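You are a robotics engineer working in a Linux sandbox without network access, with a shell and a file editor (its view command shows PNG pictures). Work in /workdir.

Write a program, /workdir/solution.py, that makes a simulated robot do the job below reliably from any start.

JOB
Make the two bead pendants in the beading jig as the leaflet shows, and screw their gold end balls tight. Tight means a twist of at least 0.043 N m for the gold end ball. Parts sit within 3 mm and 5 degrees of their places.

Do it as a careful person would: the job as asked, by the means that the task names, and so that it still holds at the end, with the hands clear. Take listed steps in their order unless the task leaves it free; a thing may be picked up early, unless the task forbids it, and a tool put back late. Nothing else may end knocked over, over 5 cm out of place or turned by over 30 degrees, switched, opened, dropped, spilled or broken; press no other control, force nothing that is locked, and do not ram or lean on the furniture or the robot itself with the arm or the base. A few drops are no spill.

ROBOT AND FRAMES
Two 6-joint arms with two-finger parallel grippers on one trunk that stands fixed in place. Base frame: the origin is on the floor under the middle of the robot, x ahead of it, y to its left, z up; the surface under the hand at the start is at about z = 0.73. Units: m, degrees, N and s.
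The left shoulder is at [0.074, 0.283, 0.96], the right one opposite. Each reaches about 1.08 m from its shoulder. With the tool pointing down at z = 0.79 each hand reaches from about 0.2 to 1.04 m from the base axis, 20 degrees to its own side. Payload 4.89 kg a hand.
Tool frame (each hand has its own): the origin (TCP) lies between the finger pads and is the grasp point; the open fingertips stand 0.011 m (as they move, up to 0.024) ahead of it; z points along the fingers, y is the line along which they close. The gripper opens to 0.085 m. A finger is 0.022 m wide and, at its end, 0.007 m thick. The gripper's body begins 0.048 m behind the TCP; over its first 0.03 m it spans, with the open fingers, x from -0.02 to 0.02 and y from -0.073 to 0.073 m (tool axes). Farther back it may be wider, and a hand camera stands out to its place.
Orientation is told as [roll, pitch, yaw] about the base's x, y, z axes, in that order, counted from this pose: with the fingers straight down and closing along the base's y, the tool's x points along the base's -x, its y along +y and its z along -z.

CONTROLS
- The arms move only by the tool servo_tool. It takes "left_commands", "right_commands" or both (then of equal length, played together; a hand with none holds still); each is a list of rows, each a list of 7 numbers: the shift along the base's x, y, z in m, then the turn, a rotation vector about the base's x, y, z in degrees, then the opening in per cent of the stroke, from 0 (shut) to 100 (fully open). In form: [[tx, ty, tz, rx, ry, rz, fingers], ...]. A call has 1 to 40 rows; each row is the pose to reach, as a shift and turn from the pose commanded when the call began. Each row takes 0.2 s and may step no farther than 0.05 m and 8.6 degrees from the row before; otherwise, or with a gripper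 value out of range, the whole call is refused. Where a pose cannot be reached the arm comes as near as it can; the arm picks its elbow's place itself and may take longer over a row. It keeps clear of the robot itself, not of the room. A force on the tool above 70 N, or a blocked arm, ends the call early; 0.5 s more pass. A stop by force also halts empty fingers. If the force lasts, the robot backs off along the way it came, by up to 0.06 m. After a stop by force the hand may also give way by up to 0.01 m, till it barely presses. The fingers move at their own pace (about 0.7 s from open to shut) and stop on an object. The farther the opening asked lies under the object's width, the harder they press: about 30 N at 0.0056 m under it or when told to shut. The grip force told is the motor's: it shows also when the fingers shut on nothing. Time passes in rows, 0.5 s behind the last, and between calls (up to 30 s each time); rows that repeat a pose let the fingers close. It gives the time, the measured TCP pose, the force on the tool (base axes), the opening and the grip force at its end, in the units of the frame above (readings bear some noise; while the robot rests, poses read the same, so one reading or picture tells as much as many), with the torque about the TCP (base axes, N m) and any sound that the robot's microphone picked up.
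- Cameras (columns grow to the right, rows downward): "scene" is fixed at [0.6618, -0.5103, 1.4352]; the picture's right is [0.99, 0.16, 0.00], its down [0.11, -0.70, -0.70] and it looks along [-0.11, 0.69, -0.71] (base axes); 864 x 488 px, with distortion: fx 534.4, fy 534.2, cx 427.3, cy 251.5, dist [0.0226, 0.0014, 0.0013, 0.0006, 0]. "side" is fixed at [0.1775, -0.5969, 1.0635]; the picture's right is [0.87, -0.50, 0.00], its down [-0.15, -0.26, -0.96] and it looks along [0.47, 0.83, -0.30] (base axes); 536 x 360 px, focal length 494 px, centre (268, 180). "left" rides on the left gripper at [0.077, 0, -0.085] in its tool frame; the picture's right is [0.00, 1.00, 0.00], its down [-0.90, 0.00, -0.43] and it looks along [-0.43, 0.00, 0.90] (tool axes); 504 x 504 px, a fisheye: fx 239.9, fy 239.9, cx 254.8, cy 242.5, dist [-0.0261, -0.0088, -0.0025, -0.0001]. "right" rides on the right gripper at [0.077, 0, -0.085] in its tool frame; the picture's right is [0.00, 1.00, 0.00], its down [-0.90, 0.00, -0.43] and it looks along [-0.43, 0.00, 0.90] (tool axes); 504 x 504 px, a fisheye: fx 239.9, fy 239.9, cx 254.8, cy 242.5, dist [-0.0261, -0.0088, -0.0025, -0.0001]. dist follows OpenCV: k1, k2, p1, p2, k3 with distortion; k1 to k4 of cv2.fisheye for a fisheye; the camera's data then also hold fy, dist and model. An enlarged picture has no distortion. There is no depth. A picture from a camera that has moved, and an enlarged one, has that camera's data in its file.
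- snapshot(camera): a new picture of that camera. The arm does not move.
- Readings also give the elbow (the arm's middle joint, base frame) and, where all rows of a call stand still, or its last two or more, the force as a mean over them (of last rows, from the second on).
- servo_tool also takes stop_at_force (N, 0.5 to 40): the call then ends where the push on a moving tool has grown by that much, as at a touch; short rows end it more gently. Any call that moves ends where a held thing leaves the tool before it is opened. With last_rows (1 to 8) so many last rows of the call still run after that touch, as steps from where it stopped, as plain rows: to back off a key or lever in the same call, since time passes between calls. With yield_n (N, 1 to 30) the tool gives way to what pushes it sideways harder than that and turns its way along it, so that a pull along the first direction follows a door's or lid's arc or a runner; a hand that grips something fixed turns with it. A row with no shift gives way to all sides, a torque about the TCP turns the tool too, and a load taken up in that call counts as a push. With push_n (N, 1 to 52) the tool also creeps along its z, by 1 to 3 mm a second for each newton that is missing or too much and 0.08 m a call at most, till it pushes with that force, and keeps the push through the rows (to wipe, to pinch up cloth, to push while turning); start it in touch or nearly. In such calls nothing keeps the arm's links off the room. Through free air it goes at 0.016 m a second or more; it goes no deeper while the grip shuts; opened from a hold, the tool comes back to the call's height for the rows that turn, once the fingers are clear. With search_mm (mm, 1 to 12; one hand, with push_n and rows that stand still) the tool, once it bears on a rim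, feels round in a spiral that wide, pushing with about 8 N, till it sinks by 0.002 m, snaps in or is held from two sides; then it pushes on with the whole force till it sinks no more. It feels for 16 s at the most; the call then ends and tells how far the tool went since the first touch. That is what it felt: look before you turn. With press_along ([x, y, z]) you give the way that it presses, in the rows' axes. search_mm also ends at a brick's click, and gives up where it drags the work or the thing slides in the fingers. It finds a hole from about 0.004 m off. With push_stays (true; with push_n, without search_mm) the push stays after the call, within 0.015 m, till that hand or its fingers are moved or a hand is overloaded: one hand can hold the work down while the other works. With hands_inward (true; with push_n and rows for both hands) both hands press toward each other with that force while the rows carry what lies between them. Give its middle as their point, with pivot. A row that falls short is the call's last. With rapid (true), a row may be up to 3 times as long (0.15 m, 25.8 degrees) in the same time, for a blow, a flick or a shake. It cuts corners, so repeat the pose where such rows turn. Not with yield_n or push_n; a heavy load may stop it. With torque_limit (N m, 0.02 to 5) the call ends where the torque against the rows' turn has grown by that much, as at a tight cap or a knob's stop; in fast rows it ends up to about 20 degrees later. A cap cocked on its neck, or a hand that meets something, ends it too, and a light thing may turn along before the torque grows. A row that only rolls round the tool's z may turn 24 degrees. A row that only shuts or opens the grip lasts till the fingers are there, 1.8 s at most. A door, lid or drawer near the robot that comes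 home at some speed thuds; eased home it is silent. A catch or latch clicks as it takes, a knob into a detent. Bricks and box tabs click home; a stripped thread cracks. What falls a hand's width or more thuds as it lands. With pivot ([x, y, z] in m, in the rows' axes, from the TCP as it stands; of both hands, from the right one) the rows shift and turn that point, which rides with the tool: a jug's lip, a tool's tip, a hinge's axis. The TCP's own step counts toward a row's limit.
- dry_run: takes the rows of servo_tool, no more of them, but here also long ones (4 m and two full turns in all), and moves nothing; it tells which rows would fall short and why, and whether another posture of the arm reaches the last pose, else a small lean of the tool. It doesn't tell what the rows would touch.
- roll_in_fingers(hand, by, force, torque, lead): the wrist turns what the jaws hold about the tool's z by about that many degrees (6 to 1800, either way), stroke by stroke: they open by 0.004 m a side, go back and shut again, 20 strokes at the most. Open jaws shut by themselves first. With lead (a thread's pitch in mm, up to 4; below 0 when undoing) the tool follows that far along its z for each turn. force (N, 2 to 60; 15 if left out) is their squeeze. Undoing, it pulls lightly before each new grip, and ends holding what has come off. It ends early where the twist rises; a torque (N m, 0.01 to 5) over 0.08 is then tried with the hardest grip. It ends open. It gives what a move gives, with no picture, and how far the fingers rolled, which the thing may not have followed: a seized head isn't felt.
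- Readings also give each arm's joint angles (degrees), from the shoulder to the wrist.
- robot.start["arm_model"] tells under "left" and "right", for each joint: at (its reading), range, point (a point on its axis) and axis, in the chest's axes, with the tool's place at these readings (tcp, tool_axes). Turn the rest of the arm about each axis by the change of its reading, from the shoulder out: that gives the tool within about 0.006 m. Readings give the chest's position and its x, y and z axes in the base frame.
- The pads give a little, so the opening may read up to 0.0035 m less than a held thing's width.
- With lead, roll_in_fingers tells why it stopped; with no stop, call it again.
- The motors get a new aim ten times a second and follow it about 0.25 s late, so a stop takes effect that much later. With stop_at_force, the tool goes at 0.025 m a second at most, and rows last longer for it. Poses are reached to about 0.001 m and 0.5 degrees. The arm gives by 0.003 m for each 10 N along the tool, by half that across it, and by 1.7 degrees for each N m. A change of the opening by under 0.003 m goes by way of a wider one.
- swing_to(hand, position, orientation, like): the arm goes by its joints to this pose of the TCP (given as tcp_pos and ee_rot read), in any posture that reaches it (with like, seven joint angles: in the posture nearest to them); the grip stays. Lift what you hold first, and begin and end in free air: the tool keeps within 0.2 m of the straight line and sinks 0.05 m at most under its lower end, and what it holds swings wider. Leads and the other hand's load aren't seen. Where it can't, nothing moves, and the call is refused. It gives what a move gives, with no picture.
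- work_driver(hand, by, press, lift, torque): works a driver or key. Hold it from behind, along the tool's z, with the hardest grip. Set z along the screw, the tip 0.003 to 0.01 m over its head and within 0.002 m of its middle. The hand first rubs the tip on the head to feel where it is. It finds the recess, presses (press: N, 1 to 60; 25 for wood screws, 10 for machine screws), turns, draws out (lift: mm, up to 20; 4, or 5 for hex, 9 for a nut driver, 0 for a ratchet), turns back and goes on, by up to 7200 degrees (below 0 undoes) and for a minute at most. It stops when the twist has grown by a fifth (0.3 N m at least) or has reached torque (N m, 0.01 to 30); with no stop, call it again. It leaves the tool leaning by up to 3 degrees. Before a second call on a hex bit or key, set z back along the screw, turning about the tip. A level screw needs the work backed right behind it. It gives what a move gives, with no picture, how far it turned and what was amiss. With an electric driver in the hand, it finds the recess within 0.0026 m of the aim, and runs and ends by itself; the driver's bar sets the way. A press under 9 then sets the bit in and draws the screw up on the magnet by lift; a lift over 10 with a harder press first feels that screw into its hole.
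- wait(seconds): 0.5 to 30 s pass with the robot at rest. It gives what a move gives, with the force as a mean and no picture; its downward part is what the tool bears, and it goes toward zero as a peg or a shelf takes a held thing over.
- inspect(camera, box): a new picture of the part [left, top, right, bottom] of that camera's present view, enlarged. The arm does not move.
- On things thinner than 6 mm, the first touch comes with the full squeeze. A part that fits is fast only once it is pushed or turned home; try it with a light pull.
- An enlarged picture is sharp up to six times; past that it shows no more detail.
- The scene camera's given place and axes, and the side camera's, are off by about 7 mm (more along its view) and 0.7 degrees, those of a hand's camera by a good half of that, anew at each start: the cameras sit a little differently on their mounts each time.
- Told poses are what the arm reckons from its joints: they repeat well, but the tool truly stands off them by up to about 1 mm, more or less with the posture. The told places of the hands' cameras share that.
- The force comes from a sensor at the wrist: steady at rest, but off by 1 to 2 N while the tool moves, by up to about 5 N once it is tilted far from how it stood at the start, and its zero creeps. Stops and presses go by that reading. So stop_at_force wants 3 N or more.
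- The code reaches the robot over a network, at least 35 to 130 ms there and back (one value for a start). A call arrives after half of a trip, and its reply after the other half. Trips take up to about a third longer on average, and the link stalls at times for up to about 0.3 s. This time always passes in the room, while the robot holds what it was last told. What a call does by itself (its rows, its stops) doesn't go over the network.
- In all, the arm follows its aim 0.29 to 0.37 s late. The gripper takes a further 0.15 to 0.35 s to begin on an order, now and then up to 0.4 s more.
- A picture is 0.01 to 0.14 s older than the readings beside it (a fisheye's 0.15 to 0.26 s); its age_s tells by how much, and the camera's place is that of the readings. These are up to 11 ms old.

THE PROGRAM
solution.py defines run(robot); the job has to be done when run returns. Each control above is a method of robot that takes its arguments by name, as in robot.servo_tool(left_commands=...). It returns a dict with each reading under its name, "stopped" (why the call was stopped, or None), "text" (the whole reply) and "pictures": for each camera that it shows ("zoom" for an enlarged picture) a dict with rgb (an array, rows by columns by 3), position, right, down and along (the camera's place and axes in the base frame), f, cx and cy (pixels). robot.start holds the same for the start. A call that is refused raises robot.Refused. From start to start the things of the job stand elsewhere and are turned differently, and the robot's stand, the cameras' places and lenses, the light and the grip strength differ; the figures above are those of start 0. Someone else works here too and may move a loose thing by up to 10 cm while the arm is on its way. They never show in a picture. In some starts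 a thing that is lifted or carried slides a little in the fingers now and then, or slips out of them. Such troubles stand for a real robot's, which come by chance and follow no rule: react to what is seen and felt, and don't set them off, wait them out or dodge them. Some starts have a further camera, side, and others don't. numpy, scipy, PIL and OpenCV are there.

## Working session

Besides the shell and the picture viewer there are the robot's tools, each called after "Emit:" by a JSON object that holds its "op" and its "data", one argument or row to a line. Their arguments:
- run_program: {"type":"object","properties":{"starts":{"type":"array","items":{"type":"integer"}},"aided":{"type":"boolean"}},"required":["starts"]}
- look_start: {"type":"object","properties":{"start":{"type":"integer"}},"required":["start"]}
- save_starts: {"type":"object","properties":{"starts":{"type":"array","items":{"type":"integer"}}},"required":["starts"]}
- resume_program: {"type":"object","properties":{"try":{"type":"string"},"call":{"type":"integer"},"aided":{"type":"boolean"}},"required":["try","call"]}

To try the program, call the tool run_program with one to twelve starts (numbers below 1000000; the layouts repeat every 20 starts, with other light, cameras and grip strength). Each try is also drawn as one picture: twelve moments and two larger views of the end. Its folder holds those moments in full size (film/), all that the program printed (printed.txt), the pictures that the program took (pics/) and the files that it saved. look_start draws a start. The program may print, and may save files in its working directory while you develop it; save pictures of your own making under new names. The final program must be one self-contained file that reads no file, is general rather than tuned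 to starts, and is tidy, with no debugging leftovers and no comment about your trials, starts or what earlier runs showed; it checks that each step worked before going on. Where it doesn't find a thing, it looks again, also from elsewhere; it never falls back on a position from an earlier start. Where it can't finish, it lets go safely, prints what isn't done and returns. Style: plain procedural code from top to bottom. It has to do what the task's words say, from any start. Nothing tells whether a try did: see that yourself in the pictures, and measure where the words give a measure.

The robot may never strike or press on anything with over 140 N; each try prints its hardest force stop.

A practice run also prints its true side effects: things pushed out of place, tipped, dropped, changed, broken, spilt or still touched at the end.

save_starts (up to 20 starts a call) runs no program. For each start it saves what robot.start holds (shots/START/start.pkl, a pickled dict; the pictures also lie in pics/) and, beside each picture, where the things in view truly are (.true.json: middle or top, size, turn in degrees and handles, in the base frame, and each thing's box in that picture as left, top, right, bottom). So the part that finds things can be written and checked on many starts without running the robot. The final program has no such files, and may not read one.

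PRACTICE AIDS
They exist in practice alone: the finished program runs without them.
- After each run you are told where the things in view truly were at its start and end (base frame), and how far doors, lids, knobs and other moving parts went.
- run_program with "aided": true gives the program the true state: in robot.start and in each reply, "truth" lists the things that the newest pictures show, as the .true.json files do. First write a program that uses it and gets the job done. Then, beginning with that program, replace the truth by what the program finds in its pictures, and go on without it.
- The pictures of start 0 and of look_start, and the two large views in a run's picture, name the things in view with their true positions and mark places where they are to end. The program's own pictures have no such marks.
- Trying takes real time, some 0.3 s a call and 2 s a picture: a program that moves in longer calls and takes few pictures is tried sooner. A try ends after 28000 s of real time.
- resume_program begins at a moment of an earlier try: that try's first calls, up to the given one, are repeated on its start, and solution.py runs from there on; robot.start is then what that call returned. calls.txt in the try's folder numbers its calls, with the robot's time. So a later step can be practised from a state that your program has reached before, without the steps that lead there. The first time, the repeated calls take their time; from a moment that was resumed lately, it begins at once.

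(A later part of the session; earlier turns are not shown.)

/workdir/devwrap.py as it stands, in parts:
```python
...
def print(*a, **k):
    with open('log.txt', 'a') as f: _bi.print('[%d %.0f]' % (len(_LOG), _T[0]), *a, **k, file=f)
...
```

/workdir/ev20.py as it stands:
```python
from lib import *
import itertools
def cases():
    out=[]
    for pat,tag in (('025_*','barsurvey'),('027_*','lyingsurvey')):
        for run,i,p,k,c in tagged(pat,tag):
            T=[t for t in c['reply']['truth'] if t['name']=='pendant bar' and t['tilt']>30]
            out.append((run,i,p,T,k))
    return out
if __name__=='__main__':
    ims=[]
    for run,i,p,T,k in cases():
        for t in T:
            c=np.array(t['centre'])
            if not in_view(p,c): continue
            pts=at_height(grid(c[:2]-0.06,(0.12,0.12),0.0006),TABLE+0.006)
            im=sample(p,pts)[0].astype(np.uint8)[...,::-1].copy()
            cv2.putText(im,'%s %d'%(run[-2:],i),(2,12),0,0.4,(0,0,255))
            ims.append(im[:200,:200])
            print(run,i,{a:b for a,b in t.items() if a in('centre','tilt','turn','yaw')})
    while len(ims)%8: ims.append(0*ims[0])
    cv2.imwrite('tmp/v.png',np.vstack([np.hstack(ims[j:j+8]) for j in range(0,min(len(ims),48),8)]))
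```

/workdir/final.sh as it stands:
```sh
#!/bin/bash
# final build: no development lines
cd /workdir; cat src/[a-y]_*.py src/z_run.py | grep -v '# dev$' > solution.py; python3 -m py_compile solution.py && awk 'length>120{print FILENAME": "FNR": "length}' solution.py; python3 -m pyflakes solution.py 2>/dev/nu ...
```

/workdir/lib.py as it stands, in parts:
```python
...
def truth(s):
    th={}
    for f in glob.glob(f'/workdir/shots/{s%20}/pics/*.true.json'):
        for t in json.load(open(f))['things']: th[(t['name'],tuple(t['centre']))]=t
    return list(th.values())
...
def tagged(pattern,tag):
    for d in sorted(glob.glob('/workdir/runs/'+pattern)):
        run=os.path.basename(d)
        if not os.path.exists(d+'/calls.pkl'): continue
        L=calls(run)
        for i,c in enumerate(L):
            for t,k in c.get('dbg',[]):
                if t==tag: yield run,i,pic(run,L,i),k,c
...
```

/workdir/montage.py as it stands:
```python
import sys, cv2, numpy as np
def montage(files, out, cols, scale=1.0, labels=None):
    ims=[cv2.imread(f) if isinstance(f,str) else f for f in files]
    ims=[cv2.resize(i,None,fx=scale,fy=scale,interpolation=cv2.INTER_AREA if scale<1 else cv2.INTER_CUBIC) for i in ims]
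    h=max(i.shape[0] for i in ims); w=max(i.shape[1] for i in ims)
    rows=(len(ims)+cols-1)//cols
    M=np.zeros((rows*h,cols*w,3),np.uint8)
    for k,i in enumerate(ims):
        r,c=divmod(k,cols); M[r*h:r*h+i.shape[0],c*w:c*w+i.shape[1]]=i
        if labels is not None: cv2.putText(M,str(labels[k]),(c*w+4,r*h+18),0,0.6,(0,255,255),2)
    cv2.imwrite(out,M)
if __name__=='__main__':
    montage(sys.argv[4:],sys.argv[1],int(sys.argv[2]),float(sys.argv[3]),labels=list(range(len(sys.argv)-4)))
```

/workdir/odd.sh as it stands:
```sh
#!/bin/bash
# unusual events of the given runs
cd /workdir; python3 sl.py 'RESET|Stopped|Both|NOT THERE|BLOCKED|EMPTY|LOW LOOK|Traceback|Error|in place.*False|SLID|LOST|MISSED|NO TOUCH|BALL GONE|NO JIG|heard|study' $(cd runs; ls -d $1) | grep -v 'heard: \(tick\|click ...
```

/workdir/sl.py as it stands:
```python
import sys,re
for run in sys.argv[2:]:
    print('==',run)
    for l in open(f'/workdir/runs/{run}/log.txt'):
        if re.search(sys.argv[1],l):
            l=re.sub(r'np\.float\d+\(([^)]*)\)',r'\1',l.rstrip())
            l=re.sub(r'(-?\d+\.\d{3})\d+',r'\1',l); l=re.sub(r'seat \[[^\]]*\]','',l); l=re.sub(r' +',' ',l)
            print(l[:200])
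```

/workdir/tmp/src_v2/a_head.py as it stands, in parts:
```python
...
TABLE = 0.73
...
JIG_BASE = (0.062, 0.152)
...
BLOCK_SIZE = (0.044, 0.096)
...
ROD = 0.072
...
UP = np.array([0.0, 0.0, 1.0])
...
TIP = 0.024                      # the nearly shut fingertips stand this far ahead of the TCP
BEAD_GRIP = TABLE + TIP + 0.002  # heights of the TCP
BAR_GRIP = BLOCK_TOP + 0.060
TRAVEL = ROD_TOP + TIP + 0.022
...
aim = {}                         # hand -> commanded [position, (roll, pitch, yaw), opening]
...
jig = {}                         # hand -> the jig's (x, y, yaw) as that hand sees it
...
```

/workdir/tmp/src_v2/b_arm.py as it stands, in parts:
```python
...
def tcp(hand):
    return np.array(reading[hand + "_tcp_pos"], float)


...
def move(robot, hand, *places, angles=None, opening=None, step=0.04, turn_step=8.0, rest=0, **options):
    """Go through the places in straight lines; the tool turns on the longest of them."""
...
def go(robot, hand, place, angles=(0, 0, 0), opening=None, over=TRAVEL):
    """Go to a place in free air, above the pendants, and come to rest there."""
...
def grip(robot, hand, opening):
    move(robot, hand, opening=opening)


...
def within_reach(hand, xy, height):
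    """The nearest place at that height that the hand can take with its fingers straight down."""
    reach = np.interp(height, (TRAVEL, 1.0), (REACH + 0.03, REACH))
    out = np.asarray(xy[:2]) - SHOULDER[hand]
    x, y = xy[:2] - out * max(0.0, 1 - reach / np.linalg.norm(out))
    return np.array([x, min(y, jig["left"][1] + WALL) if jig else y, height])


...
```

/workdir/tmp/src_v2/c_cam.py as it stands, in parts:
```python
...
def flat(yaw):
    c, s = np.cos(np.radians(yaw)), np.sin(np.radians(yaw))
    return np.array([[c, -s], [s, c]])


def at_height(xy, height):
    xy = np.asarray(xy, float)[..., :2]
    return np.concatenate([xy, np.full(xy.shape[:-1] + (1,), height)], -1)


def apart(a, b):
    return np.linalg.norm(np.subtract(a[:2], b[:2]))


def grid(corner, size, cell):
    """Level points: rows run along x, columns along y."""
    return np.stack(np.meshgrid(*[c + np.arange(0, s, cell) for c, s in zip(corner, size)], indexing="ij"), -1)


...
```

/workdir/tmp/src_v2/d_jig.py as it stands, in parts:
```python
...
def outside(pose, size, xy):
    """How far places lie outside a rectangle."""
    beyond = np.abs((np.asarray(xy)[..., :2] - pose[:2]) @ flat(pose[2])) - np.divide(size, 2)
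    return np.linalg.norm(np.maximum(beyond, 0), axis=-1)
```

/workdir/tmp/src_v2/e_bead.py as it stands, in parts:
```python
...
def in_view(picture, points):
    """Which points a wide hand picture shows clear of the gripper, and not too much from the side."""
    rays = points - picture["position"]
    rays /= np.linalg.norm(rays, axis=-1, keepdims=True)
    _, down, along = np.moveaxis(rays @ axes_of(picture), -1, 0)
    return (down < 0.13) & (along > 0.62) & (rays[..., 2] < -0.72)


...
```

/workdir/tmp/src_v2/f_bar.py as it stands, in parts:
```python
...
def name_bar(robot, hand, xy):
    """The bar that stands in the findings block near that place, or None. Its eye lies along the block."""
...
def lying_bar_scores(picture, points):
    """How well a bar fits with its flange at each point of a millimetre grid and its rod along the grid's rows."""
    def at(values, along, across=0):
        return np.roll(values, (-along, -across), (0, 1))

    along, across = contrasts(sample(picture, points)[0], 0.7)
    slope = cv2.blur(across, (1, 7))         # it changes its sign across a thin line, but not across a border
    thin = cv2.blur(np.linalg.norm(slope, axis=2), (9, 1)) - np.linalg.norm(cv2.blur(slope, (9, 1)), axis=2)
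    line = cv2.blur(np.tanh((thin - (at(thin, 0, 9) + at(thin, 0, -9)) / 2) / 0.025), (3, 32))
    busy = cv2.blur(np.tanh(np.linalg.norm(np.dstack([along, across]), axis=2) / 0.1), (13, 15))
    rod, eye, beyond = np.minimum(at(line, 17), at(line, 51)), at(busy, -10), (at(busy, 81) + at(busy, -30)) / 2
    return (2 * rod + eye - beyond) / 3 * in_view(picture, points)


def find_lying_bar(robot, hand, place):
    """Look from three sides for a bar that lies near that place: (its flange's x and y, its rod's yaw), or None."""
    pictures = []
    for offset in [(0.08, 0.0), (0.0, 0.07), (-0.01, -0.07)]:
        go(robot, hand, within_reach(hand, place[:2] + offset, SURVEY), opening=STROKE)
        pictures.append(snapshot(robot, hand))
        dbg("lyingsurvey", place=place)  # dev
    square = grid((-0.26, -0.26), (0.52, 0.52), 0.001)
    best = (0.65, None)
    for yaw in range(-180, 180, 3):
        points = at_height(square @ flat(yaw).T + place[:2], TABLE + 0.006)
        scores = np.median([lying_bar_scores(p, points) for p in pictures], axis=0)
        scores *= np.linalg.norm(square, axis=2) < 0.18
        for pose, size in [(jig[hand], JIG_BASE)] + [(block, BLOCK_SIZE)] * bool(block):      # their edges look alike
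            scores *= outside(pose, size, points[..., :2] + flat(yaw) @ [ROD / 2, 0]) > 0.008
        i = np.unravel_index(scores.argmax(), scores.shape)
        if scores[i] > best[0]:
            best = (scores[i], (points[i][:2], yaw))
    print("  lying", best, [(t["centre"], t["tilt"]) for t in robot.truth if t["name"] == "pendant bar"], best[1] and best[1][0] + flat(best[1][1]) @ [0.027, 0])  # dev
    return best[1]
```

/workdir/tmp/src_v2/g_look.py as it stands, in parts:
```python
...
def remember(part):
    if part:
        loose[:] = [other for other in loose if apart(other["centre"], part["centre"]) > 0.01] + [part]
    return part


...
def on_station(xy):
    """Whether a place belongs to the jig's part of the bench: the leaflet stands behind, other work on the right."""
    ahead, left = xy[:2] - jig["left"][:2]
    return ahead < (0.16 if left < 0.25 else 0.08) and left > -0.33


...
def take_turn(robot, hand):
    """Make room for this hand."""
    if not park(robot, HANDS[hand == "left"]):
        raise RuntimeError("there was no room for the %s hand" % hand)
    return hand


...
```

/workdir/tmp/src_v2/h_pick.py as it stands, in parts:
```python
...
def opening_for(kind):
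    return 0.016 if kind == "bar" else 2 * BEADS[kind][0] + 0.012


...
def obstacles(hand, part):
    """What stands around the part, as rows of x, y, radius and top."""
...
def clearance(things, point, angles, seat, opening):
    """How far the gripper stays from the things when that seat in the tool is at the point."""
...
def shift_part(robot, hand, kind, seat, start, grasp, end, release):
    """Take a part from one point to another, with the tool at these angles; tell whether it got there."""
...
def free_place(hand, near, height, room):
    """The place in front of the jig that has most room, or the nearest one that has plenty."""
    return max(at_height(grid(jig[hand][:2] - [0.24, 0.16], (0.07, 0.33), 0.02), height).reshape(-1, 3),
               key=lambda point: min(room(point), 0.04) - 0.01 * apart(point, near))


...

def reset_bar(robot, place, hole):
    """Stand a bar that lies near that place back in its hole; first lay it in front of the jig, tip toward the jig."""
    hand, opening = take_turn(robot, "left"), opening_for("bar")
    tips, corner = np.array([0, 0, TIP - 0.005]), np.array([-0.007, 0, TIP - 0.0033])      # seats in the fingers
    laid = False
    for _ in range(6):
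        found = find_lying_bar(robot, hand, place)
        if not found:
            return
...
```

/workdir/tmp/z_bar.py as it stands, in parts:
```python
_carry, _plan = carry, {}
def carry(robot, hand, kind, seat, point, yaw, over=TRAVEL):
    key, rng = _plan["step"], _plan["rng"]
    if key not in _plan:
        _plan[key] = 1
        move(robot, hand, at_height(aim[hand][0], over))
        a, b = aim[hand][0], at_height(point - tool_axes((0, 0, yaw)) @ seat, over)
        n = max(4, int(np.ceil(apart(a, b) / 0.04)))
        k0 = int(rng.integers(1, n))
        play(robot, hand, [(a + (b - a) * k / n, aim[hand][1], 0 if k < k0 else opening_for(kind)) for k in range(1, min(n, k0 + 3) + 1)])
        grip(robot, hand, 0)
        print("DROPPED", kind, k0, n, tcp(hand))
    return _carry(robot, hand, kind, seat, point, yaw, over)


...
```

```bash
cd /workdir; ./odd.sh '032_*'; sed -n '78,185p' runs/031_start70/calls.txt | awk '{printf "%s:%s:%s ", $1,$2,substr($4,1,4)}' | fold -w 200; echo; python3 - <<'E'
import glob,os,cv2,json,numpy as np
run='031_start70'
calls=[l.split() for l in open(f'runs/{run}/calls.txt')]
files=sorted([f for f in glob.glob(f'runs/{run}/pics/*.png') if not os.path.basename(f).startswith('000_')],key=lambda f:int(os.path.basename(f).split('_')[0]))
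pc=[c for c in calls if c[3] in('snapshot','inspect')]
print(len(files),len(pc))
S=[(int(c[0]),f) for c,f in zip(pc,files) if c[3]=='snapshot' and 85<int(c[0])<175]
ims=[]
for n,f in S[1::3]:
    im=cv2.imread(f); j=json.load(open(f[:-4]+'.json'))
    cv2.putText(im,'%d %s'%(n,np.round(j['position'][:2],2)),(5,490),0,0.7,(0,255,255),2); ims.append(im)
while len(ims)%3: ims.append(0*ims[0])
cv2.imwrite('tmp/v.png',np.vstack([np.hstack(ims[j:j+3]) for j in range(0,len(ims),3)]))
E
```

```text
== 032_start101
[364 529] RESET gold [0.592 0.153 0.737 ] 0 0 0.91 [ 0 10] [ 0 10] [-0.006 0. 0.018] [0.457 0.156 0.738] room 0.003 0.065 TRUE gold e [0.592, 0.153, 0
[492 766] Both pendants are made and their end balls are tight.
== 032_start70
[418 658] Both pendants are made and their end balls are tight.
78:99.1:serv 79:100.4:serv 80:100.5:insp 81:102.5:serv 82:102.5:insp 83:104.3:serv 84:107.0:serv 85:108.6:serv 86:108.6:insp 87:110.1:serv 88:112.0:serv 89:114.1:serv 90:114.2:insp 91:117.4:serv 92:11
7.5:snap 93:117.8:insp 94:118.4:insp 95:119.0:insp 96:119.6:insp 97:120.2:insp 98:121.4:insp 99:121.6:insp 100:121.8:insp 101:121.9:insp 102:122.1:insp 103:122.2:insp 104:124.0:serv 105:124.1:snap 106
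:125.8:serv 107:125.9:snap 108:127.8:serv 109:127.8:snap 110:159.2:serv 111:162.5:serv 112:165.9:serv 113:166.8:serv 114:168.1:serv 115:171.4:serv 116:171.5:snap 117:173.2:serv 118:173.2:snap 119:175.
1:serv 120:175.2:snap 121:206.8:serv 122:210.1:serv 123:213.7:serv 124:214.6:serv 125:215.9:serv 126:219.2:serv 127:219.2:snap 128:220.9:serv 129:221.0:snap 130:222.9:serv 131:222.9:snap 132:249.6:ser
v 133:252.9:serv 134:256.6:serv 135:257.5:serv 136:258.8:serv 137:262.1:serv 138:262.2:snap 139:263.9:serv 140:263.9:snap 141:265.8:serv 142:265.9:snap 143:294.2:serv 144:297.6:serv 145:301.5:serv 146
:302.4:serv 147:303.7:serv 148:307.0:serv 149:307.1:snap 150:308.8:serv 151:308.8:snap 152:310.8:serv 153:310.8:snap 154:338.2:serv 155:341.5:serv 156:345.2:serv 157:346.1:serv 158:347.4:serv 159:350.
7:serv 160:350.8:snap 161:352.5:serv 162:352.5:snap 163:354.4:serv 164:354.5:snap 165:382.1:serv 166:385.4:serv 167:389.2:serv 168:390.1:serv 169:391.4:serv 170:394.5:serv 171:394.6:insp 172:396.3:ser
v 173:399.0:serv 174:400.5:serv 175:400.6:insp 176:401.9:serv 177:405.4:serv 178:405.5:insp 179:407.6:serv 180:408.9:serv 181:409.0:insp 182:409.9:serv 183:412.4:serv 184:413.3:serv 185:414.6:serv 
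166 166
```

View /workdir/tmp/v.png

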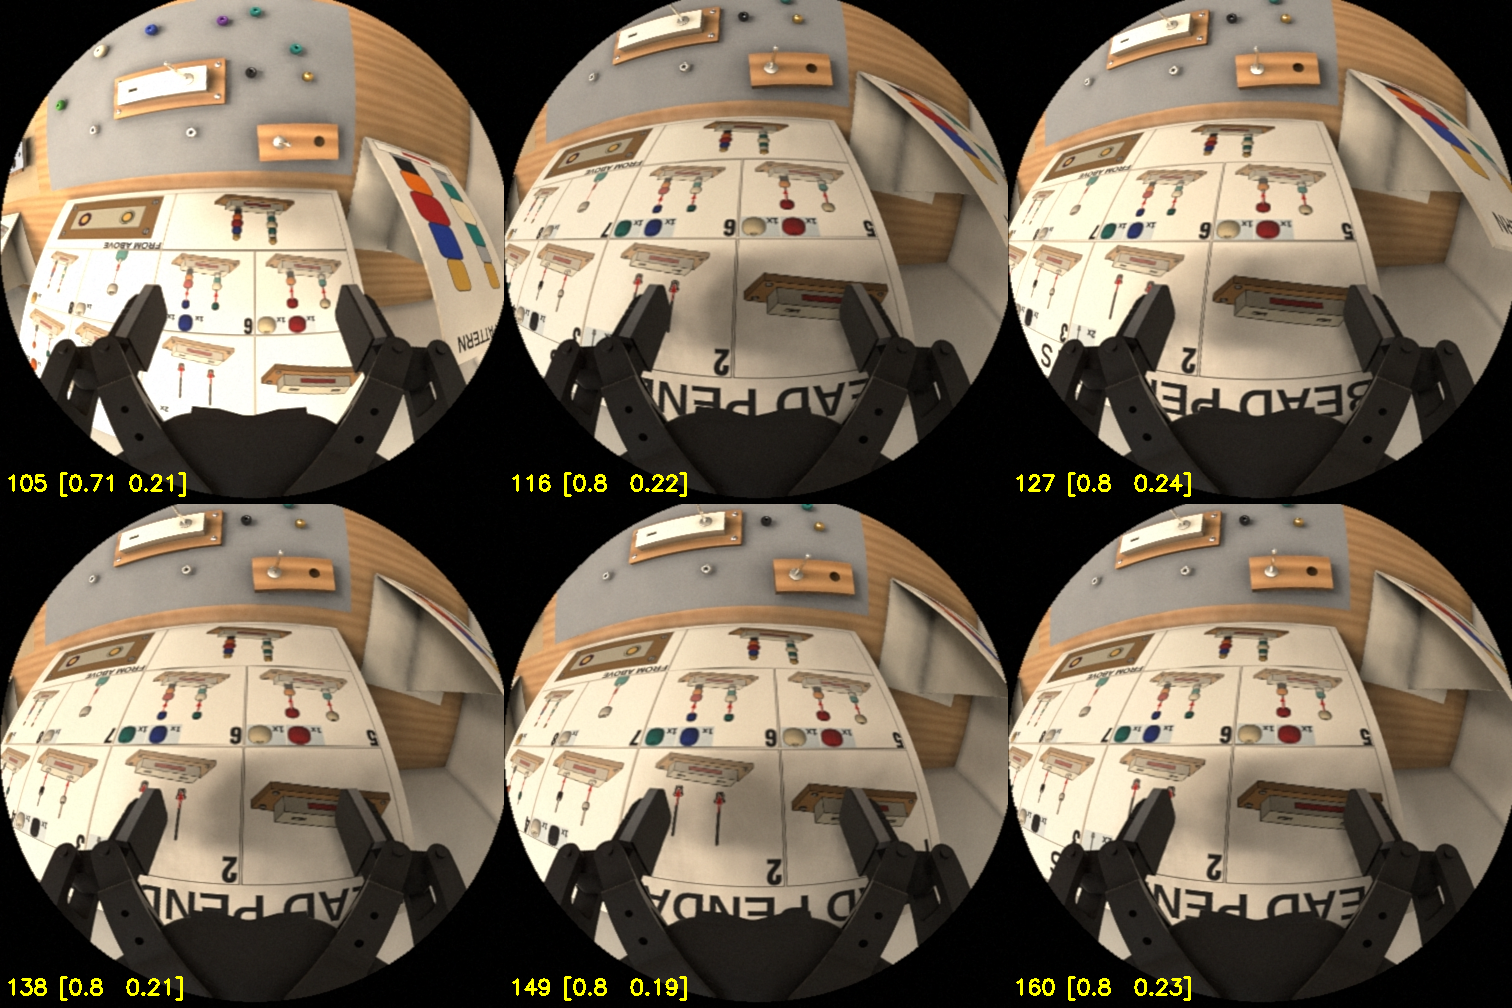

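```bash
cd /workdir; cat > ev22.py <<'E'
from lib import *
from ev20 import cases
from multiprocessing import Pool
cv2.setNumThreads(1)
def raw(run):
    calls=[l.split() for l in open(f'runs/{run}/calls.txt')]
    files=sorted([f for f in glob.glob(f'runs/{run}/pics/*.png') if not os.path.basename(f).startswith('000_')],key=lambda f:int(os.path.basename(f).split('_')[0]))
    out={}
    for c,f in zip([c for c in calls if c[3] in('snapshot','inspect')],files):
        if c[3]=='snapshot':
            j=json.load(open(f[:-4]+'.json'))
            out[int(c[0])]=dict({k:np.array(v) if isinstance(v,list) else v for k,v in j.items()},rgb=cv2.imread(f)[...,::-1].copy())
    return out
def find(pictures, place, J, B):
    square = grid((-0.26, -0.26), (0.52, 0.52), 0.001)
    res=[]
    for yaw in range(-180, 180, 3):
        points = at_height(square @ flat(yaw).T + place[:2], TABLE + 0.006)
        all_=[lying_bar_scores(p, points) for p in pictures]
        scores = np.median(all_, axis=0)
        scores *= np.linalg.norm(square, axis=2) < 0.18
        for pose,size in ((J,JIG_BASE),(B,BLOCK_SIZE)):
            scores *= outside(pose, size, points[..., :2] + flat(yaw) @ [ROD / 2, 0]) > 0.008
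        i = np.unravel_index(scores.argmax(), scores.shape)
        res.append((float(scores[i]), *points[i][:2], yaw, np.round([a[i] for a in all_],2)))
    return sorted(res,key=lambda r:-r[0])
def work(a):
    name,ps,place,T,J,B=a
    res=find(ps,place,J,B)
    s,x,y,yaw,each=res[0]
    mid=np.array([x,y])+0.027*flat(yaw)@[1,0]
    flip=max([r[0] for r in res if abs((r[3]-yaw+180)%360-180)>150 ],default=0)
    other=max([r[0] for r in res if apart(r[1:3],mid)>0.07],default=0)
    return '%s score %.2f %s flip %.2f other %.2f at %.3f %.3f yaw %d'%(name,s,each,flip,other,x,y,yaw)+' '+str([(t['tilt'],np.round(1000*(np.array(t['centre'][:2])-mid)@flat(yaw)).tolist()) for t in T])
def scene(start):
    L=start%20
    bars=[t for t in truth(start) if t['name']=='pendant bar']
    return np.r_[0.638+0.1*(L in (2,14,15,18,19)),0.096+0.1*(L in (5,17)),0.], np.r_[np.mean([t['centre'][:2] for t in bars],0),bars[0]['yaw']+90]
def jobs_(true=True):
    R=raw('031_start70'); jobs=[]
    for n in (105,116,138):
        jobs.append(('70 %d'%n,[R[n],R[n+2],R[n+4]],R[n]['position']-[0.003,0,0],[],*scene(70)))
    if true:
        D=[(run,i,p,[t for t in c['reply']['truth'] if t['name']=='pendant bar' and t['tilt']>30],k) for run,i,p,k,c in tagged('02[789]_*','lyingsurvey')]
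        seen=set()
        for j in range(0,len(D),3):
            key=(D[j][0],str([np.round(t['centre'],2) for t in D[j][3]]))
            if key in seen or not D[j][3] or D[j][3][0]['centre'][0]<0.53 and len(seen)%2: continue
            seen.add(key)
            jobs.append(('%s %d'%(D[j][0],D[j][1]),[d[2] for d in D[j:j+3]],D[j][4]['place'],D[j][3],*scene(int(D[j][0].split('start')[1]))))
    return jobs
if __name__=='__main__':
    import sys
    with Pool() as P:
        for l in P.map(work,jobs_(len(sys.argv)>1)): print(l)
E
time python3 ev22.py; python3 - <<'E'
from lib import *
for s in range(20):
    L=s; J=np.r_[0.638+0.1*(L in (2,14,15,18,19)),0.096+0.1*(L in (5,17))]
    print(s,[(t['name'][:9],np.round(np.array(t['centre'][:2])-J,3).tolist(),t['yaw'],t.get('size')) for t in truth(s) if t['name'] in('pendant leaflet','bead pattern card')])
E
```

```text
70 105 score 0.68 [0.02 0.69 0.68] flip 0.67 other 0.61 at 0.802 0.239 yaw -96 []
70 116 score 0.76 [-0.51  0.76  0.76] flip 0.74 other 0.67 at 0.790 0.188 yaw 84 []
70 138 score 0.73 [-0.35  0.73  0.73] flip 0.71 other 0.69 at 0.799 0.238 yaw -96 []
0 []
1 [('pendant l', [0.221, -0.032], -95.0, [0.42, 0.193, 0.265])]
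2 []
3 []
4 [('bead patt', [0.153, 0.386], -86.0, [0.17, 0.164, 0.253])]
5 [('bead patt', [0.089, 0.373], -87.0, [0.17, 0.164, 0.253])]
6 []
7 []
8 [('bead patt', [0.178, 0.371], -103.0, [0.17, 0.164, 0.253])]
9 []
10 [('bead patt', [0.154, 0.334], -96.0, [0.17, 0.164, 0.253])]
11 []
12 []
13 [('pendant l', [0.211, -0.028], -94.0, [0.42, 0.193, 0.265])]
14 []
15 []
16 []
17 []
18 []
19 []
real	0m58.286s
user	1m20.061s
sys	0m5.891s
```

```bash
cd /workdir; python3 - <<'E'
s=open('src/f_bar.py').read()
s=s.replace("""    rod, eye, beyond = np.minimum(at(line, 17), at(line, 51)), at(busy, -10), (at(busy, 81) + at(busy, -30)) / 2
    return (2 * rod + eye - beyond) / 3 * in_view(picture, points)
""","""    rod, eye = np.minimum(at(line, 17), at(line, 51)), at(busy, -10)
    beyond = (at(busy, 81) + at(busy, -30) + np.maximum(at(line, 95), 0) + np.maximum(at(line, -44), 0)) / 2
    return (2 * rod + eye - beyond) / 3 * in_view(picture, points)
""")
s=s.replace("[(0.08, 0.0), (0.0, 0.07), (-0.01, -0.07)]","[(0.08, 0.0), (0.03, 0.07), (-0.02, -0.07)]")
s=s.replace("""        scores *= np.linalg.norm(square, axis=2) < 0.18
""","""        middles = points[..., :2] + flat(yaw) @ [ROD / 2, 0]
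        scores *= (np.linalg.norm(square, axis=2) < 0.18) & on_station(middles + [0.045, 0])
""")
s=s.replace("outside(pose, size, points[..., :2] + flat(yaw) @ [ROD / 2, 0]) > 0.008","outside(pose, size, middles) > 0.008")
open('src/f_bar.py','w').write(s)
s=open('src/g_look.py').read()
s=s.replace('''    """Whether a place belongs to the jig's part of the bench: the leaflet stands behind, other work on the right."""
    ahead, left = xy[:2] - jig["left"][:2]
    return ahead < (0.16 if left < 0.25 else 0.08) and left > -0.33
''','''    """Whether places belong to the jig's part of the bench: the leaflet stands behind, other work on the right."""
    ahead, left = np.moveaxis(np.asarray(xy)[..., :2] - jig["left"][:2], -1, 0)
    return (ahead < np.where(left < 0.25, 0.16, 0.08)) & (left > -0.33)
''')
open('src/g_look.py','w').write(s)
s=open('src/h_pick.py').read()
a=s.index('def reset_bar')
s=s[:a]+'''def lay_bar(robot, hand, flange, yaw):
    """Lay a fallen bar in front of the jig, tip toward the jig; tell whether it got there."""
    things, opening = obstacles(hand, None), opening_for("bar")
    grasp = (0, 0, (yaw + 90) % 180 - 90)
    release = (0, 0, np.clip(grasp[2] - yaw, -120, 120))
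    heading = yaw + release[2] - grasp[2]
    start = max([at_height(flange + flat(yaw) @ [along, 0], TABLE + 0.006) for along in (0.022, 0.035, 0.048)],
                key=lambda point: min(clearance(things, point, grasp, TIPS, opening), 0.003))
    print("LAY", start, yaw, heading, clearance(things, start, grasp, TIPS, opening))  # dev
    if clearance(things, start, grasp, TIPS, opening) < -0.003:
        raise RuntimeError("a fallen pendant bar lies out of the fingers' reach")
    end = free_place(hand, flange, TABLE + 0.007, lambda point: min(
        clearance(things, point + at_height(flat(heading) @ [along, 0], 0), (0, 55, heading), TIP_CORNER, opening)
        for along in (-0.06, -0.03, 0, 0.04)))
    return shift_part(robot, hand, "bar", TIPS, start, grasp, end, release)


def raise_bar(robot, hand, flange, yaw, hole):
    """Stand a laid bar in its hole. It lies at 95 degrees, so the tool pitches by that much."""
    things, opening = obstacles(hand, None), opening_for("bar")
    start, end = at_height(flange + flat(yaw) @ [0.022, 0], TABLE + 0.006), hole + 0.016 * UP
    release = max([(0, -40, turn) for turn in sorted(range(-60, 61, 10), key=abs)],
                  key=lambda angles: min(clearance(things, end, angles, TIP_CORNER, opening), 0.01))
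    print("RAISE", start, yaw, release, clearance(things, end, release, TIP_CORNER, opening))  # dev
    shift_part(robot, hand, "bar", TIP_CORNER, start, (0, 55, yaw), end, release)


def reset_bar(robot, place, hole):
    """A bar got away near that place: unless it has dropped back into its hole, find it and stand it there again."""
    hand, laid = take_turn(robot, "left"), False
    for _ in range(7):
        if not laid:
            go(robot, hand, within_reach(hand, hole, TRAVEL))
            if remember(name_bar(robot, hand, hole)):
                return
        found = find_lying_bar(robot, hand, place)
        if not found:
            return
        if laid and abs(found[1]) < 75:
            raise_bar(robot, hand, *found, hole)
            laid = False
        else:
            laid = lay_bar(robot, hand, *found)
        place = tcp(hand)
'''
open('src/h_pick.py','w').write(s)
s=open('src/a_head.py').read()
s=s.replace("BEAD_GRIP = ","TIPS = np.array([0, 0, TIP - 0.005])                 # seats in the tool for a bar that lies on the table\nTIP_CORNER = np.array([-0.007, 0, TIP - 0.0033])\nBEAD_GRIP = ",1)
open('src/a_head.py','w').write(s)
E
sed -i 's/^        for pose,size in ((J,JIG_BASE),(B,BLOCK_SIZE)):/        jig["left"]=J\n        if name_ok: scores *= on_station(points[..., :2] + flat(yaw) @ [ROD \/ 2, 0] + [0.045,0])\n&/; s/^cv2.setNumThreads(1)/cv2.setNumThreads(1); name_ok=False/' ev22.py; time timeout 570 python3 ev22.py all
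```

```text
70 105 score 0.67 [0.04 0.67 0.67] flip 0.66 other 0.61 at 0.802 0.240 yaw -96 []
70 116 score 0.74 [-0.56  0.76  0.74] flip 0.72 other 0.59 at 0.790 0.188 yaw 84 []
70 138 score 0.71 [-0.4   0.73  0.71] flip 0.71 other 0.67 at 0.799 0.238 yaw -96 []
027_start55 70 score 0.87 [0.88 0.8  0.87] flip 0.78 other 0.56 at 0.749 0.226 yaw 84 [(95, [-5.0, 0.0])]
027_start60 72 score 0.70 [0.49 0.73 0.7 ] flip 0.60 other 0.46 at 0.585 0.251 yaw -66 [(64, [3.0, -4.0])]
027_start60 88 score 0.87 [0.87 0.87 0.88] flip 0.82 other 0.54 at 0.395 -0.004 yaw -177 [(95, [-1.0, -1.0])]
027_start62 68 score 0.75 [0.76 0.75 0.35] flip 0.71 other 0.41 at 0.720 0.220 yaw 99 [(95, [-3.0, -0.0])]
028_start55 69 score 0.85 [0.85 0.85 0.83] flip 0.82 other 0.57 at 0.748 0.246 yaw 93 [(95, [-2.0, -2.0])]
028_start55 171 score 0.89 [0.86 0.89 0.89] flip 0.76 other 0.57 at 0.742 0.205 yaw 177 [(95, [-2.0, -1.0])]
028_start55 187 score 0.83 [0.84 0.83 0.79] flip 0.68 other 0.56 at 0.499 0.088 yaw 57 [(95, [-1.0, -0.0])]
028_start61 65 score 0.84 [0.85 0.84 0.81] flip 0.78 other 0.51 at 0.675 0.220 yaw -51 [(95, [-2.0, 1.0])]
028_start61 81 score 0.85 [0.85 0.83 0.86] flip 0.81 other 0.51 at 0.375 0.135 yaw 0 [(95, [-2.0, 1.0])]
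028_start61 135 score 0.69 [0.72 0.4  0.69] flip 0.58 other 0.57 at 0.701 0.205 yaw -9 [(95, [0.0, 2.0])]
028_start62 67 score 0.72 [0.74 0.56 0.72] flip 0.64 other 0.41 at 0.754 0.245 yaw 102 [(95, [-4.0, 2.0])]
028_start63 66 score 0.72 [0.75 0.28 0.72] flip 0.47 other 0.40 at 0.622 0.236 yaw 27 [(107, [-7.0, -2.0])]
028_start63 104 score 0.84 [0.85 0.84 0.8 ] flip 0.72 other 0.38 at 0.369 0.153 yaw 3 [(95, [2.0, 1.0])]
028_start63 161 score 0.84 [0.84 0.79 0.84] flip 0.66 other 0.42 at 0.569 0.137 yaw -141 [(95, [1.0, -1.0])]
028_start63 177 score 0.83 [0.82 0.83 0.84] flip 0.69 other 0.42 at 0.389 0.156 yaw -63 [(95, [1.0, 1.0])]
029_start55 67 score 0.83 [0.84 0.79 0.83] flip 0.77 other 0.61 at 0.796 0.130 yaw -87 [(95, [-1.0, 0.0])]
029_start55 83 score 0.89 [0.89 0.89 0.83] flip 0.83 other 0.58 at 0.480 0.197 yaw 0 [(95, [-4.0, -1.0])]
029_start55 139 score 0.69 [0.69 0.03 0.69] flip 0.58 other 0.57 at 0.782 0.171 yaw 165 [(74, [-2.0, 5.0])]
029_start61 64 score 0.85 [0.83 0.86 0.85] flip 0.69 other 0.53 at 0.624 0.248 yaw 171 [(95, [1.0, -1.0])]
029_start61 137 score 0.74 [0.78 0.74 0.71] flip 0.63 other 0.58 at 0.683 0.191 yaw -18 [(95, [0.0, 1.0])]
029_start61 153 score 0.84 [0.84 0.78 0.85] flip 0.72 other 0.49 at 0.376 0.058 yaw -3 [(95, [1.0, 0.0])]
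029_start64 61 score 0.60 [-0.03  0.6   0.6 ] flip 0.55 other 0.55 at 0.657 0.226 yaw -81 [(76, [-5.0, -6.0])]
029_start65 65 score 0.78 [0.82 0.46 0.78] flip 0.61 other 0.42 at 0.664 0.305 yaw 3 [(95, [2.0, 2.0])]
real	6m30.559s
user	11m30.346s
sys	0m22.121s
```

```bash
cd /workdir; python3 - <<'E'
s=open('src/f_bar.py').read()
s=s.replace("""    rod, eye = np.minimum(at(line, 17), at(line, 51)), at(busy, -10)
    beyond = (at(busy, 81) + at(busy, -30) + np.maximum(at(line, 95), 0) + np.maximum(at(line, -44), 0)) / 2
""","""    rod, eye, beyond = np.minimum(at(line, 17), at(line, 51)), at(busy, -10), (at(busy, 81) + at(busy, -30)) / 2
""")
s=s.replace("""        scores *= (np.linalg.norm(square, axis=2) < 0.18) & on_station(middles + [0.045, 0])
""","""        scores *= np.linalg.norm(square, axis=2) < 0.18
        scores *= on_station(middles + [0.045, 0])           # the leaflet's prints can pass for a bar
""")
s=s.replace("      # their edges look alike","      # and so can these edges")
open('src/f_bar.py','w').write(s)
E
sed -i 's/name_ok=False/name_ok=True/' ev22.py; time python3 ev22.py; sed -n '/^def find_lying_bar/,$p' src/f_bar.py | cut -c1-130; ./final.sh
python3 - <<'E'
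s=open('/workdir/tmp/z_bar.py').read()
s=s.replace("""        _plan[key] = 1
        move(""","""        _plan[key] = 1
        if key == 1:
            grip(robot, hand, opening_for(kind)); grip(robot, hand, 0) if False else None
            move(robot, hand, at_height(aim[hand][0], over)); grip(robot, hand, 0)
            print("DROPPED into its hole")
            return None
        move(""")
open('/workdir/tmp/z_bar2.py','w').write(s)
E
./build.sh tmp/z_bar2.py
```

```text
70 105 score 0.61 [0.62 0.61 0.55] flip 0.56 other 0.58 at 0.765 0.341 yaw 174 []
70 116 score 0.57 [0.54 0.58 0.57] flip 0.54 other 0.39 at 0.764 0.342 yaw 177 []
70 138 score 0.39 [0.   0.43 0.39] flip 0.30 other 0.36 at 0.628 0.273 yaw -162 []
def find_lying_bar(robot, hand, place):
    """Look from three sides for a bar that lies near that place: (its flange's x and y, its rod's yaw), or None."""
    pictures = []
    for offset in [(0.08, 0.0), (0.03, 0.07), (-0.02, -0.07)]:
        go(robot, hand, within_reach(hand, place[:2] + offset, SURVEY), opening=STROKE)
        pictures.append(snapshot(robot, hand))
        dbg("lyingsurvey", place=place)  # dev
    square = grid((-0.26, -0.26), (0.52, 0.52), 0.001)
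    best = (0.65, None)
    for yaw in range(-180, 180, 3):
        points = at_height(square @ flat(yaw).T + place[:2], TABLE + 0.006)
        scores = np.median([lying_bar_scores(p, points) for p in pictures], axis=0)
        middles = points[..., :2] + flat(yaw) @ [ROD / 2, 0]
        scores *= np.linalg.norm(square, axis=2) < 0.18
        scores *= on_station(middles + [0.045, 0])           # the leaflet's prints can pass for a bar
        for pose, size in [(jig[hand], JIG_BASE)] + [(block, BLOCK_SIZE)] * bool(block):      # and so can these edges
            scores *= outside(pose, size, middles) > 0.008
        i = np.unravel_index(scores.argmax(), scores.shape)
        if scores[i] > best[0]:
            best = (scores[i], (points[i][:2], yaw))
    print("  lying", best, [(t["centre"], t["tilt"]) for t in robot.truth if t["name"] == "pendant bar"], best[1] and best[1][0] +
    return best[1]
1263 solution.py
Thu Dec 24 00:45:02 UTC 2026
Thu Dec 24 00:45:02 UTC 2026
real	0m53.893s
user	1m14.512s
sys	0m5.357s
```

Emit:
{"op": "run_program", "data": {
  "starts": [70,61,65,56],
  "aided": true
}}

```text
start 70: the program ran to its end; ended at 279 s after 170 calls; force stops 0; side effects: none; picture: runs/033_start70/film.png
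truly, at the start (base frame, m): pendant bar middle [0.715, 0.286, 0.783], turned -86.0 degrees; silver spacer bead middle [0.704, 0.132, 0.735], turned 110.0 degrees; teal barrel bead middle [0.528, 0.21, 0.737], turned -73.0 degrees; cream round bead middle [0.545, -0.015, 0.739], turned 114.0 degrees; teal barrel bead middle [0.59, 0.26, 0.737], turned -173.0 degrees; silver spacer bead middle [0.676, -0.021, 0.735], turned 7.0 degrees; pendant bar middle [0.719, 0.238, 0.783], turned -86.0 degrees; black drum bead middle [0.629, 0.205, 0.736], turned -146.0 degrees; orange round bead middle [0.47, 0.192, 0.738], turned -95.0 degrees; red melon bead middle [0.47, 0.273, 0.739], turned -73.0 degrees; blue barrel bead middle [0.538, 0.071, 0.739], turned -148.0 degrees; gold end ball middle [0.63, 0.274, 0.737], turned -2.0 degrees; gold end ball middle [0.478, 0.018, 0.737], turned 124.0 degrees; green round bead middle [0.613, -0.099, 0.738], turned -90.0 degrees; bead pattern card middle [0.792, 0.43, 0.856], turned -96.0 degrees; copper sheet middle [0.568, -0.283, 0.747], turned -90.0 degrees
truly, at the end (base frame, m): pendant bar middle [0.638, 0.132, 0.79], turned 87.0 degrees; silver spacer bead middle [0.704, 0.132, 0.735], turned 110.0 degrees; teal barrel bead middle [0.528, 0.21, 0.737], turned -73.0 degrees; cream round bead middle [0.545, -0.015, 0.739], turned 114.0 degrees; teal barrel bead middle [0.59, 0.26, 0.737], turned -173.0 degrees; silver spacer bead middle [0.676, -0.021, 0.735], turned 7.0 degrees; pendant bar middle [0.638, 0.061, 0.79], turned -90.0 degrees; black drum bead middle [0.627, 0.209, 0.736], turned -157.0 degrees; orange round bead middle [0.47, 0.192, 0.738], turned -95.0 degrees; red melon bead middle [0.47, 0.273,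 0.739], turned -73.0 degrees; blue barrel bead middle [0.538, 0.071, 0.739], turned -148.0 degrees; gold end ball middle [0.63, 0.274, 0.737], turned -2.0 degrees; gold end ball middle [0.478, 0.018, 0.737], turned 124.0 degrees; purple barrel bead middle [0.543, 0.168, 0.737], turned -90.0 degrees; green round bead middle [0.613, -0.099, 0.738], turned -90.0 degrees; pendant leaflet middle [0.875, 0.108, 0.863], turned -90.0 degrees

start 61: the program ran to its end; ended at 379 s after 220 calls; force stops 0; side effects: none; picture: runs/033_start61/film.png
truly, at the start (base frame, m): pendant bar middle [0.684, 0.339, 0.783], turned -103.0 degrees; silver spacer bead middle [0.555, 0.05, 0.735], turned 33.0 degrees; teal barrel bead middle [0.631, 0.219, 0.737], turned 61.0 degrees; cream round bead middle [0.538, -0.03, 0.739], turned -143.0 degrees; teal barrel bead middle [0.403, 0.234, 0.737], turned -13.0 degrees; silver spacer bead middle [0.506, 0.059, 0.735], turned -74.0 degrees; pendant bar middle [0.673, 0.292, 0.783], turned -103.0 degrees; black drum bead middle [0.567, -0.179, 0.736], turned -130.0 degrees; orange round bead middle [0.513, 0.016, 0.738], turned 10.0 degrees; red melon bead middle [0.479, -0.038, 0.739], turned -165.0 degrees; blue barrel bead middle [0.639, -0.158, 0.739], turned -127.0 degrees; gold end ball middle [0.614, -0.037, 0.737], turned -92.0 degrees; gold end ball middle [0.592, 0.153, 0.737], turned -88.0 degrees; findings block middle [0.678, 0.315, 0.741], turned -103.0 degrees; bead pattern card middle [0.838, 0.482, 0.856], turned -99.0 degrees; green round bead middle [0.613, -0.099, 0.738], turned -90.0 degrees
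truly, at the end (base frame, m): pendant bar middle [0.638, 0.132, 0.79], turned 94.0 degrees; silver spacer bead middle [0.555, 0.05, 0.735], turned 33.0 degrees; teal barrel bead middle [0.631, 0.219, 0.737], turned 61.0 degrees; cream round bead middle [0.538, -0.03, 0.739], turned -143.0 degrees; teal barrel bead middle [0.403, 0.234, 0.737], turned -13.0 degrees; silver spacer bead middle [0.506, 0.059, 0.735], turned -74.0 degrees; pendant bar middle [0.638, 0.06, 0.79], turned -90.0 degrees; black drum bead middle [0.567, -0.179, 0.736], turned -130.0 degrees; orange round bead middle [0.513, 0.016, 0.738], turned 10.0 degrees; red melon bead middle [0.479, -0.038, 0.739], turned -165.0 degrees; blue barrel bead middle [0.639, -0.158, 0.739], turned -127.0 degrees; gold end ball middle [0.614, -0.037, 0.737], turned -92.0 degrees; gold end ball middle [0.592, 0.153, 0.737], turned -88.0 degrees; purple barrel bead middle [0.543, 0.168, 0.737], turned -90.0 degrees; green round bead middle [0.613, -0.099, 0.738], turned -90.0 degrees; pendant leaflet middle [0.859, 0.064, 0.863], turned -95.0 degrees

start 65: the program ran to its end; ended at 330 s after 183 calls; force stops 0; side effects: none; picture: runs/033_start65/film.png
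truly, at the start (base frame, m): pendant bar middle [0.573, 0.404, 0.783], turned -98.0 degrees; silver spacer bead middle [0.68, 0.045, 0.735], turned 80.0 degrees; teal barrel bead middle [0.687, 0.417, 0.737], turned -41.0 degrees; cream round bead middle [0.736, 0.191, 0.739], turned -19.0 degrees; teal barrel bead middle [0.463, 0.417, 0.737], turned -141.0 degrees; silver spacer bead middle [0.757, -0.038, 0.735], turned -1.0 degrees; pendant bar middle [0.566, 0.356, 0.783], turned -98.0 degrees; black drum bead middle [0.656, -0.038, 0.736], turned -60.0 degrees; orange round bead middle [0.5, 0.139, 0.738], turned -41.0 degrees; red melon bead middle [0.462, 0.301, 0.739], turned 19.0 degrees; blue barrel bead middle [0.722, 0.063, 0.739], turned -23.0 degrees; gold end ball middle [0.559, 0.137, 0.737], turned -156.0 degrees; gold end ball middle [0.462, 0.168, 0.737], turned -101.0 degrees; green round bead middle [0.613, 0.001, 0.738], turned -90.0 degrees; bead pattern card middle [0.727, 0.569, 0.856], turned -87.0 degrees; copper sheet middle [0.568, -0.183, 0.747], turned -90.0 degrees
truly, at the end (base frame, m): pendant bar middle [0.638, 0.233, 0.79], turned 86.0 degrees; silver spacer bead middle [0.68, 0.045, 0.735], turned 80.0 degrees; teal barrel bead middle [0.687, 0.417, 0.737], turned -41.0 degrees; cream round bead middle [0.736, 0.191, 0.739], turned -19.0 degrees; teal barrel bead middle [0.463, 0.417, 0.737], turned -141.0 degrees; silver spacer bead middle [0.757, -0.038, 0.735], turned -1.0 degrees; pendant bar middle [0.638, 0.16, 0.79], turned -90.0 degrees; black drum bead middle [0.656, -0.038, 0.736], turned -60.0 degrees; orange round bead middle [0.5, 0.139, 0.738], turned -41.0 degrees; red melon bead middle [0.462, 0.301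, 0.739], turned 19.0 degrees; blue barrel bead middle [0.722, 0.063, 0.739], turned -23.0 degrees; gold end ball middle [0.559, 0.137, 0.737], turned -156.0 degrees; gold end ball middle [0.462, 0.168, 0.737], turned -101.0 degrees; purple barrel bead middle [0.543, 0.268, 0.737], turned -90.0 degrees; green round bead middle [0.613, 0.001, 0.738], turned -90.0 degrees; pendant leaflet middle [0.882, 0.197, 0.863], turned -90.0 degrees

start 56: the program ran to its end; ended at 256 s after 512 calls; force stops 0; side effects: none; picture: runs/033_start56/film.png
truly, at the start (base frame, m): pendant bar middle [0.612, 0.276, 0.783], turned -84.0 degrees; silver spacer bead middle [0.783, -0.189, 0.735], turned -50.0 degrees; teal barrel bead middle [0.687, 0.264, 0.737], turned 5.0 degrees; cream round bead middle [0.519, -0.043, 0.739], turned 10.0 degrees; teal barrel bead middle [0.443, 0.026, 0.737], turned 18.0 degrees; silver spacer bead middle [0.52, -0.131, 0.735], turned 12.0 degrees; pendant bar middle [0.617, 0.228, 0.783], turned -84.0 degrees; black drum bead middle [0.567, 0.026, 0.736], turned 37.0 degrees; orange round bead middle [0.508, 0.13, 0.738], turned 91.0 degrees; red melon bead middle [0.684, 0.218, 0.739], turned 157.0 degrees; blue barrel bead middle [0.661, -0.047, 0.739], turned 56.0 degrees; gold end ball middle [0.591, -0.032, 0.737], turned -98.0 degrees; gold end ball middle [0.534, 0.066, 0.737], turned 145.0 degrees; green round bead middle [0.613, -0.099, 0.738], turned -90.0 degrees; copper sheet middle [0.568, -0.283, 0.747], turned -90.0 degrees; plate rest middle [0.618, -0.283, 0.738], turned -90.0 degrees
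truly, at the end (base frame, m): pendant bar middle [0.638, 0.133, 0.79], turned -91.0 degrees; silver spacer bead middle [0.783, -0.189, 0.735], turned -50.0 degrees; teal barrel bead middle [0.687, 0.264, 0.737], turned 5.0 degrees; cream round bead middle [0.519, -0.043, 0.739], turned 10.0 degrees; teal barrel bead middle [0.443, 0.026, 0.737], turned 18.0 degrees; silver spacer bead middle [0.52, -0.131, 0.735], turned 12.0 degrees; pendant bar middle [0.692, 0.15, 0.747], turned -84.0 degrees; black drum bead middle [0.567, 0.026, 0.736], turned 37.0 degrees; orange round bead middle [0.508, 0.13, 0.738], turned 91.0 degrees; red melon bead middle [0.684, 0.218, 0.739], turned 157.0 degrees; blue barrel bead middle [0.661, -0.047, 0.739], turned 56.0 degrees; gold end ball middle [0.591, -0.032, 0.737], turned -98.0 degrees; gold end ball middle [0.534, 0.066, 0.737], turned 145.0 degrees; brass thumb nut middle [0.543, -0.463, 0.738], turned -90.0 degrees; green round bead middle [0.613, -0.099, 0.738], turned -90.0 degrees; copper sheet middle [0.568, -0.283, 0.747], turned -90.0 degrees
```

```bash
cd /workdir; python3 sl.py 'DROPPED|lying|LAY|RAISE|  tip|Stopped|Traceback|SLID|NOT THERE|EMPTY|BLOCKED' 033_start70 033_start61 033_start65 033_start56 | cut -c1-140; ./final.sh; cp solution.py tmp/final_v3.py; rm -rf tmp/src_v3; cp -r src tmp/src_v3; diff tmp/final_v2.py solution.py | grep -c '^[<>]'; grep -n 'dbg\|truth\|# dev' solution.py
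```

```text
== 033_start70
[56 55] DROPPED bar 4 5 [0.637 0.132 0.96 ]
[74 71] lying (0.823, (array([0.612, 0.189]), -171)) [([0.587, 0.185, 0.735], 95), ([0.719, 0.238, 0.783], 0)] [0.585 0.185]
[74 71] LAY [0.577 0.184 0.736 ] -171 -60 0.013
[78 108] tip [ 0.258 -0.283 0.3 ] [0.2, 0.0, 8.8] 0.016
[82 125] tip [ 0.424 -0.277 0.1 ] [0.3, 0.2, 120.1] 0.003
[90 136] lying (0.849, (array([ 0.402, -0.031]), -63)) [([0.414, -0.056, 0.735], 95), ([0.719, 0.238, 0.783], 0)] [ 0.414 -0.055]
[90 136] RAISE [ 0.412 -0.051 0.736 ] -63 (0, -40, -60) 0.005
[94 175] tip [-0.264 -0.106 -0.707] [-0.2, 54.8, -63.1] 0.016
[98 190] tip [0.220 0.248 5.842] [-0.1, -40.3, -59.9] 0.003
[136 242] DROPPED into its hole
== 033_start61
[57 54] DROPPED bar 3 6 [0.637 0.132 0.959]
[72 69] lying (0.744, (array([0.669, 0.288]), -105)) [([0.655, 0.249, 0.747], 71), ([0.673, 0.292, 0.783], 0)] [0.662 0.262]
[72 69] LAY [0.657 0.242 0.736 ] -105 -60 0.008
[76 106] tip [ 0.330 -0.006 -0.1 ] [0.0, 0.3, 74.8] 0.016
[80 122] tip [-0.433 0.082 0.3 ] [0.2, 0.0, 120.1] 0.003
[88 133] lying (0.825, (array([0.405 , 0.121]), 120)) [([0.392, 0.147, 0.735], 95), ([0.673, 0.292, 0.783], 0)] [0.391 0.144]
[88 133] LAY [0.394 0.140 0.736 ] 120 60 0.050
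[92 172] tip [ 0.366 -0.430 0. ] [-0.3, 0.1, -60.1] 0.016
[96 188] tip [-0.033 -0.217 0.1 ] [0.1, 0.0, -120.0] 0.003
[104 199] lying (0.842, (array([0.384, 0.060]), 57)) [([0.402, 0.082, 0.735], 95), ([0.673, 0.292, 0.783], 0)] [0.399 0.083]
[104 199] RAISE [0.396 0.079 0.736 ] 57 (0, -40, 0) 0.005
[108 238] tip [-0.160 -0.320 0.092] [-0.4, 55.2, 56.7] 0.015
[112 254] tip [-0.012 -0.357 5.442] [0.1, -39.9, -0.1] 0.003
[185 343] DROPPED into its hole
== 033_start65
[60 59] DROPPED bar 3 5 [0.637 0.232 0.96 ]
[75 75] lying (0.765, (array([0.658 , 0.290]), 9)) [([0.685, 0.292, 0.735], 95), ([0.566, 0.356, 0.783], 0)] [0.684 0.294]
[75 75] LAY [0.692 0.295 0.736 ] 9 0 0.014
[79 112] tip [ 0.435 0.153 -0.2 ] [0.0, 0.0, 9.0] 0.015
[91 129] lying (0.664, (array([0.646, 0.275]), 6)) [([0.666, 0.277, 0.742], 103), ([0.566, 0.356, 0.783], 0)] [0.673 0.278]
[91 129] LAY [0.694 0.280 0.736 ] 6 0 0.013
[95 168] tip [-0.130 -0.482 0.3 ] [-0.1, 0.4, 5.7] 0.016
[99 184] tip [ 0.491 -0.295 0.3 ] [0.0, 0.0, 0.0] 0.003
[107 193] lying (0.842, (array([0.347, 0.036 ]), 0)) [([0.372, 0.035, 0.735], 95), ([0.566, 0.356, 0.783], 0)] [0.374 0.036 ]
[107 193] RAISE [0.369 0.036 0.736 ] 0 (0, -40, 0) 0.005
[111 232] tip [0.558 0.1 0.192] [-0.3, 55.0, -0.4] 0.015
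[115 248] tip [0.117 0.036 8.542] [0.3, -39.8, -0.5] 0.003
[147 292] DROPPED into its hole
== 033_start56
[55 55] DROPPED bar 3 4 [0.638 0.132 0.960]
[69 68] lying (0.65, None) [([0.612, 0.276, 0.783], 0), ([0.692, 0.15, 0.747], 111)] None
[512 253] Stopped no pendant bar was found that could be picked up
1263 solution.py
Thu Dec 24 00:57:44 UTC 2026
76
```

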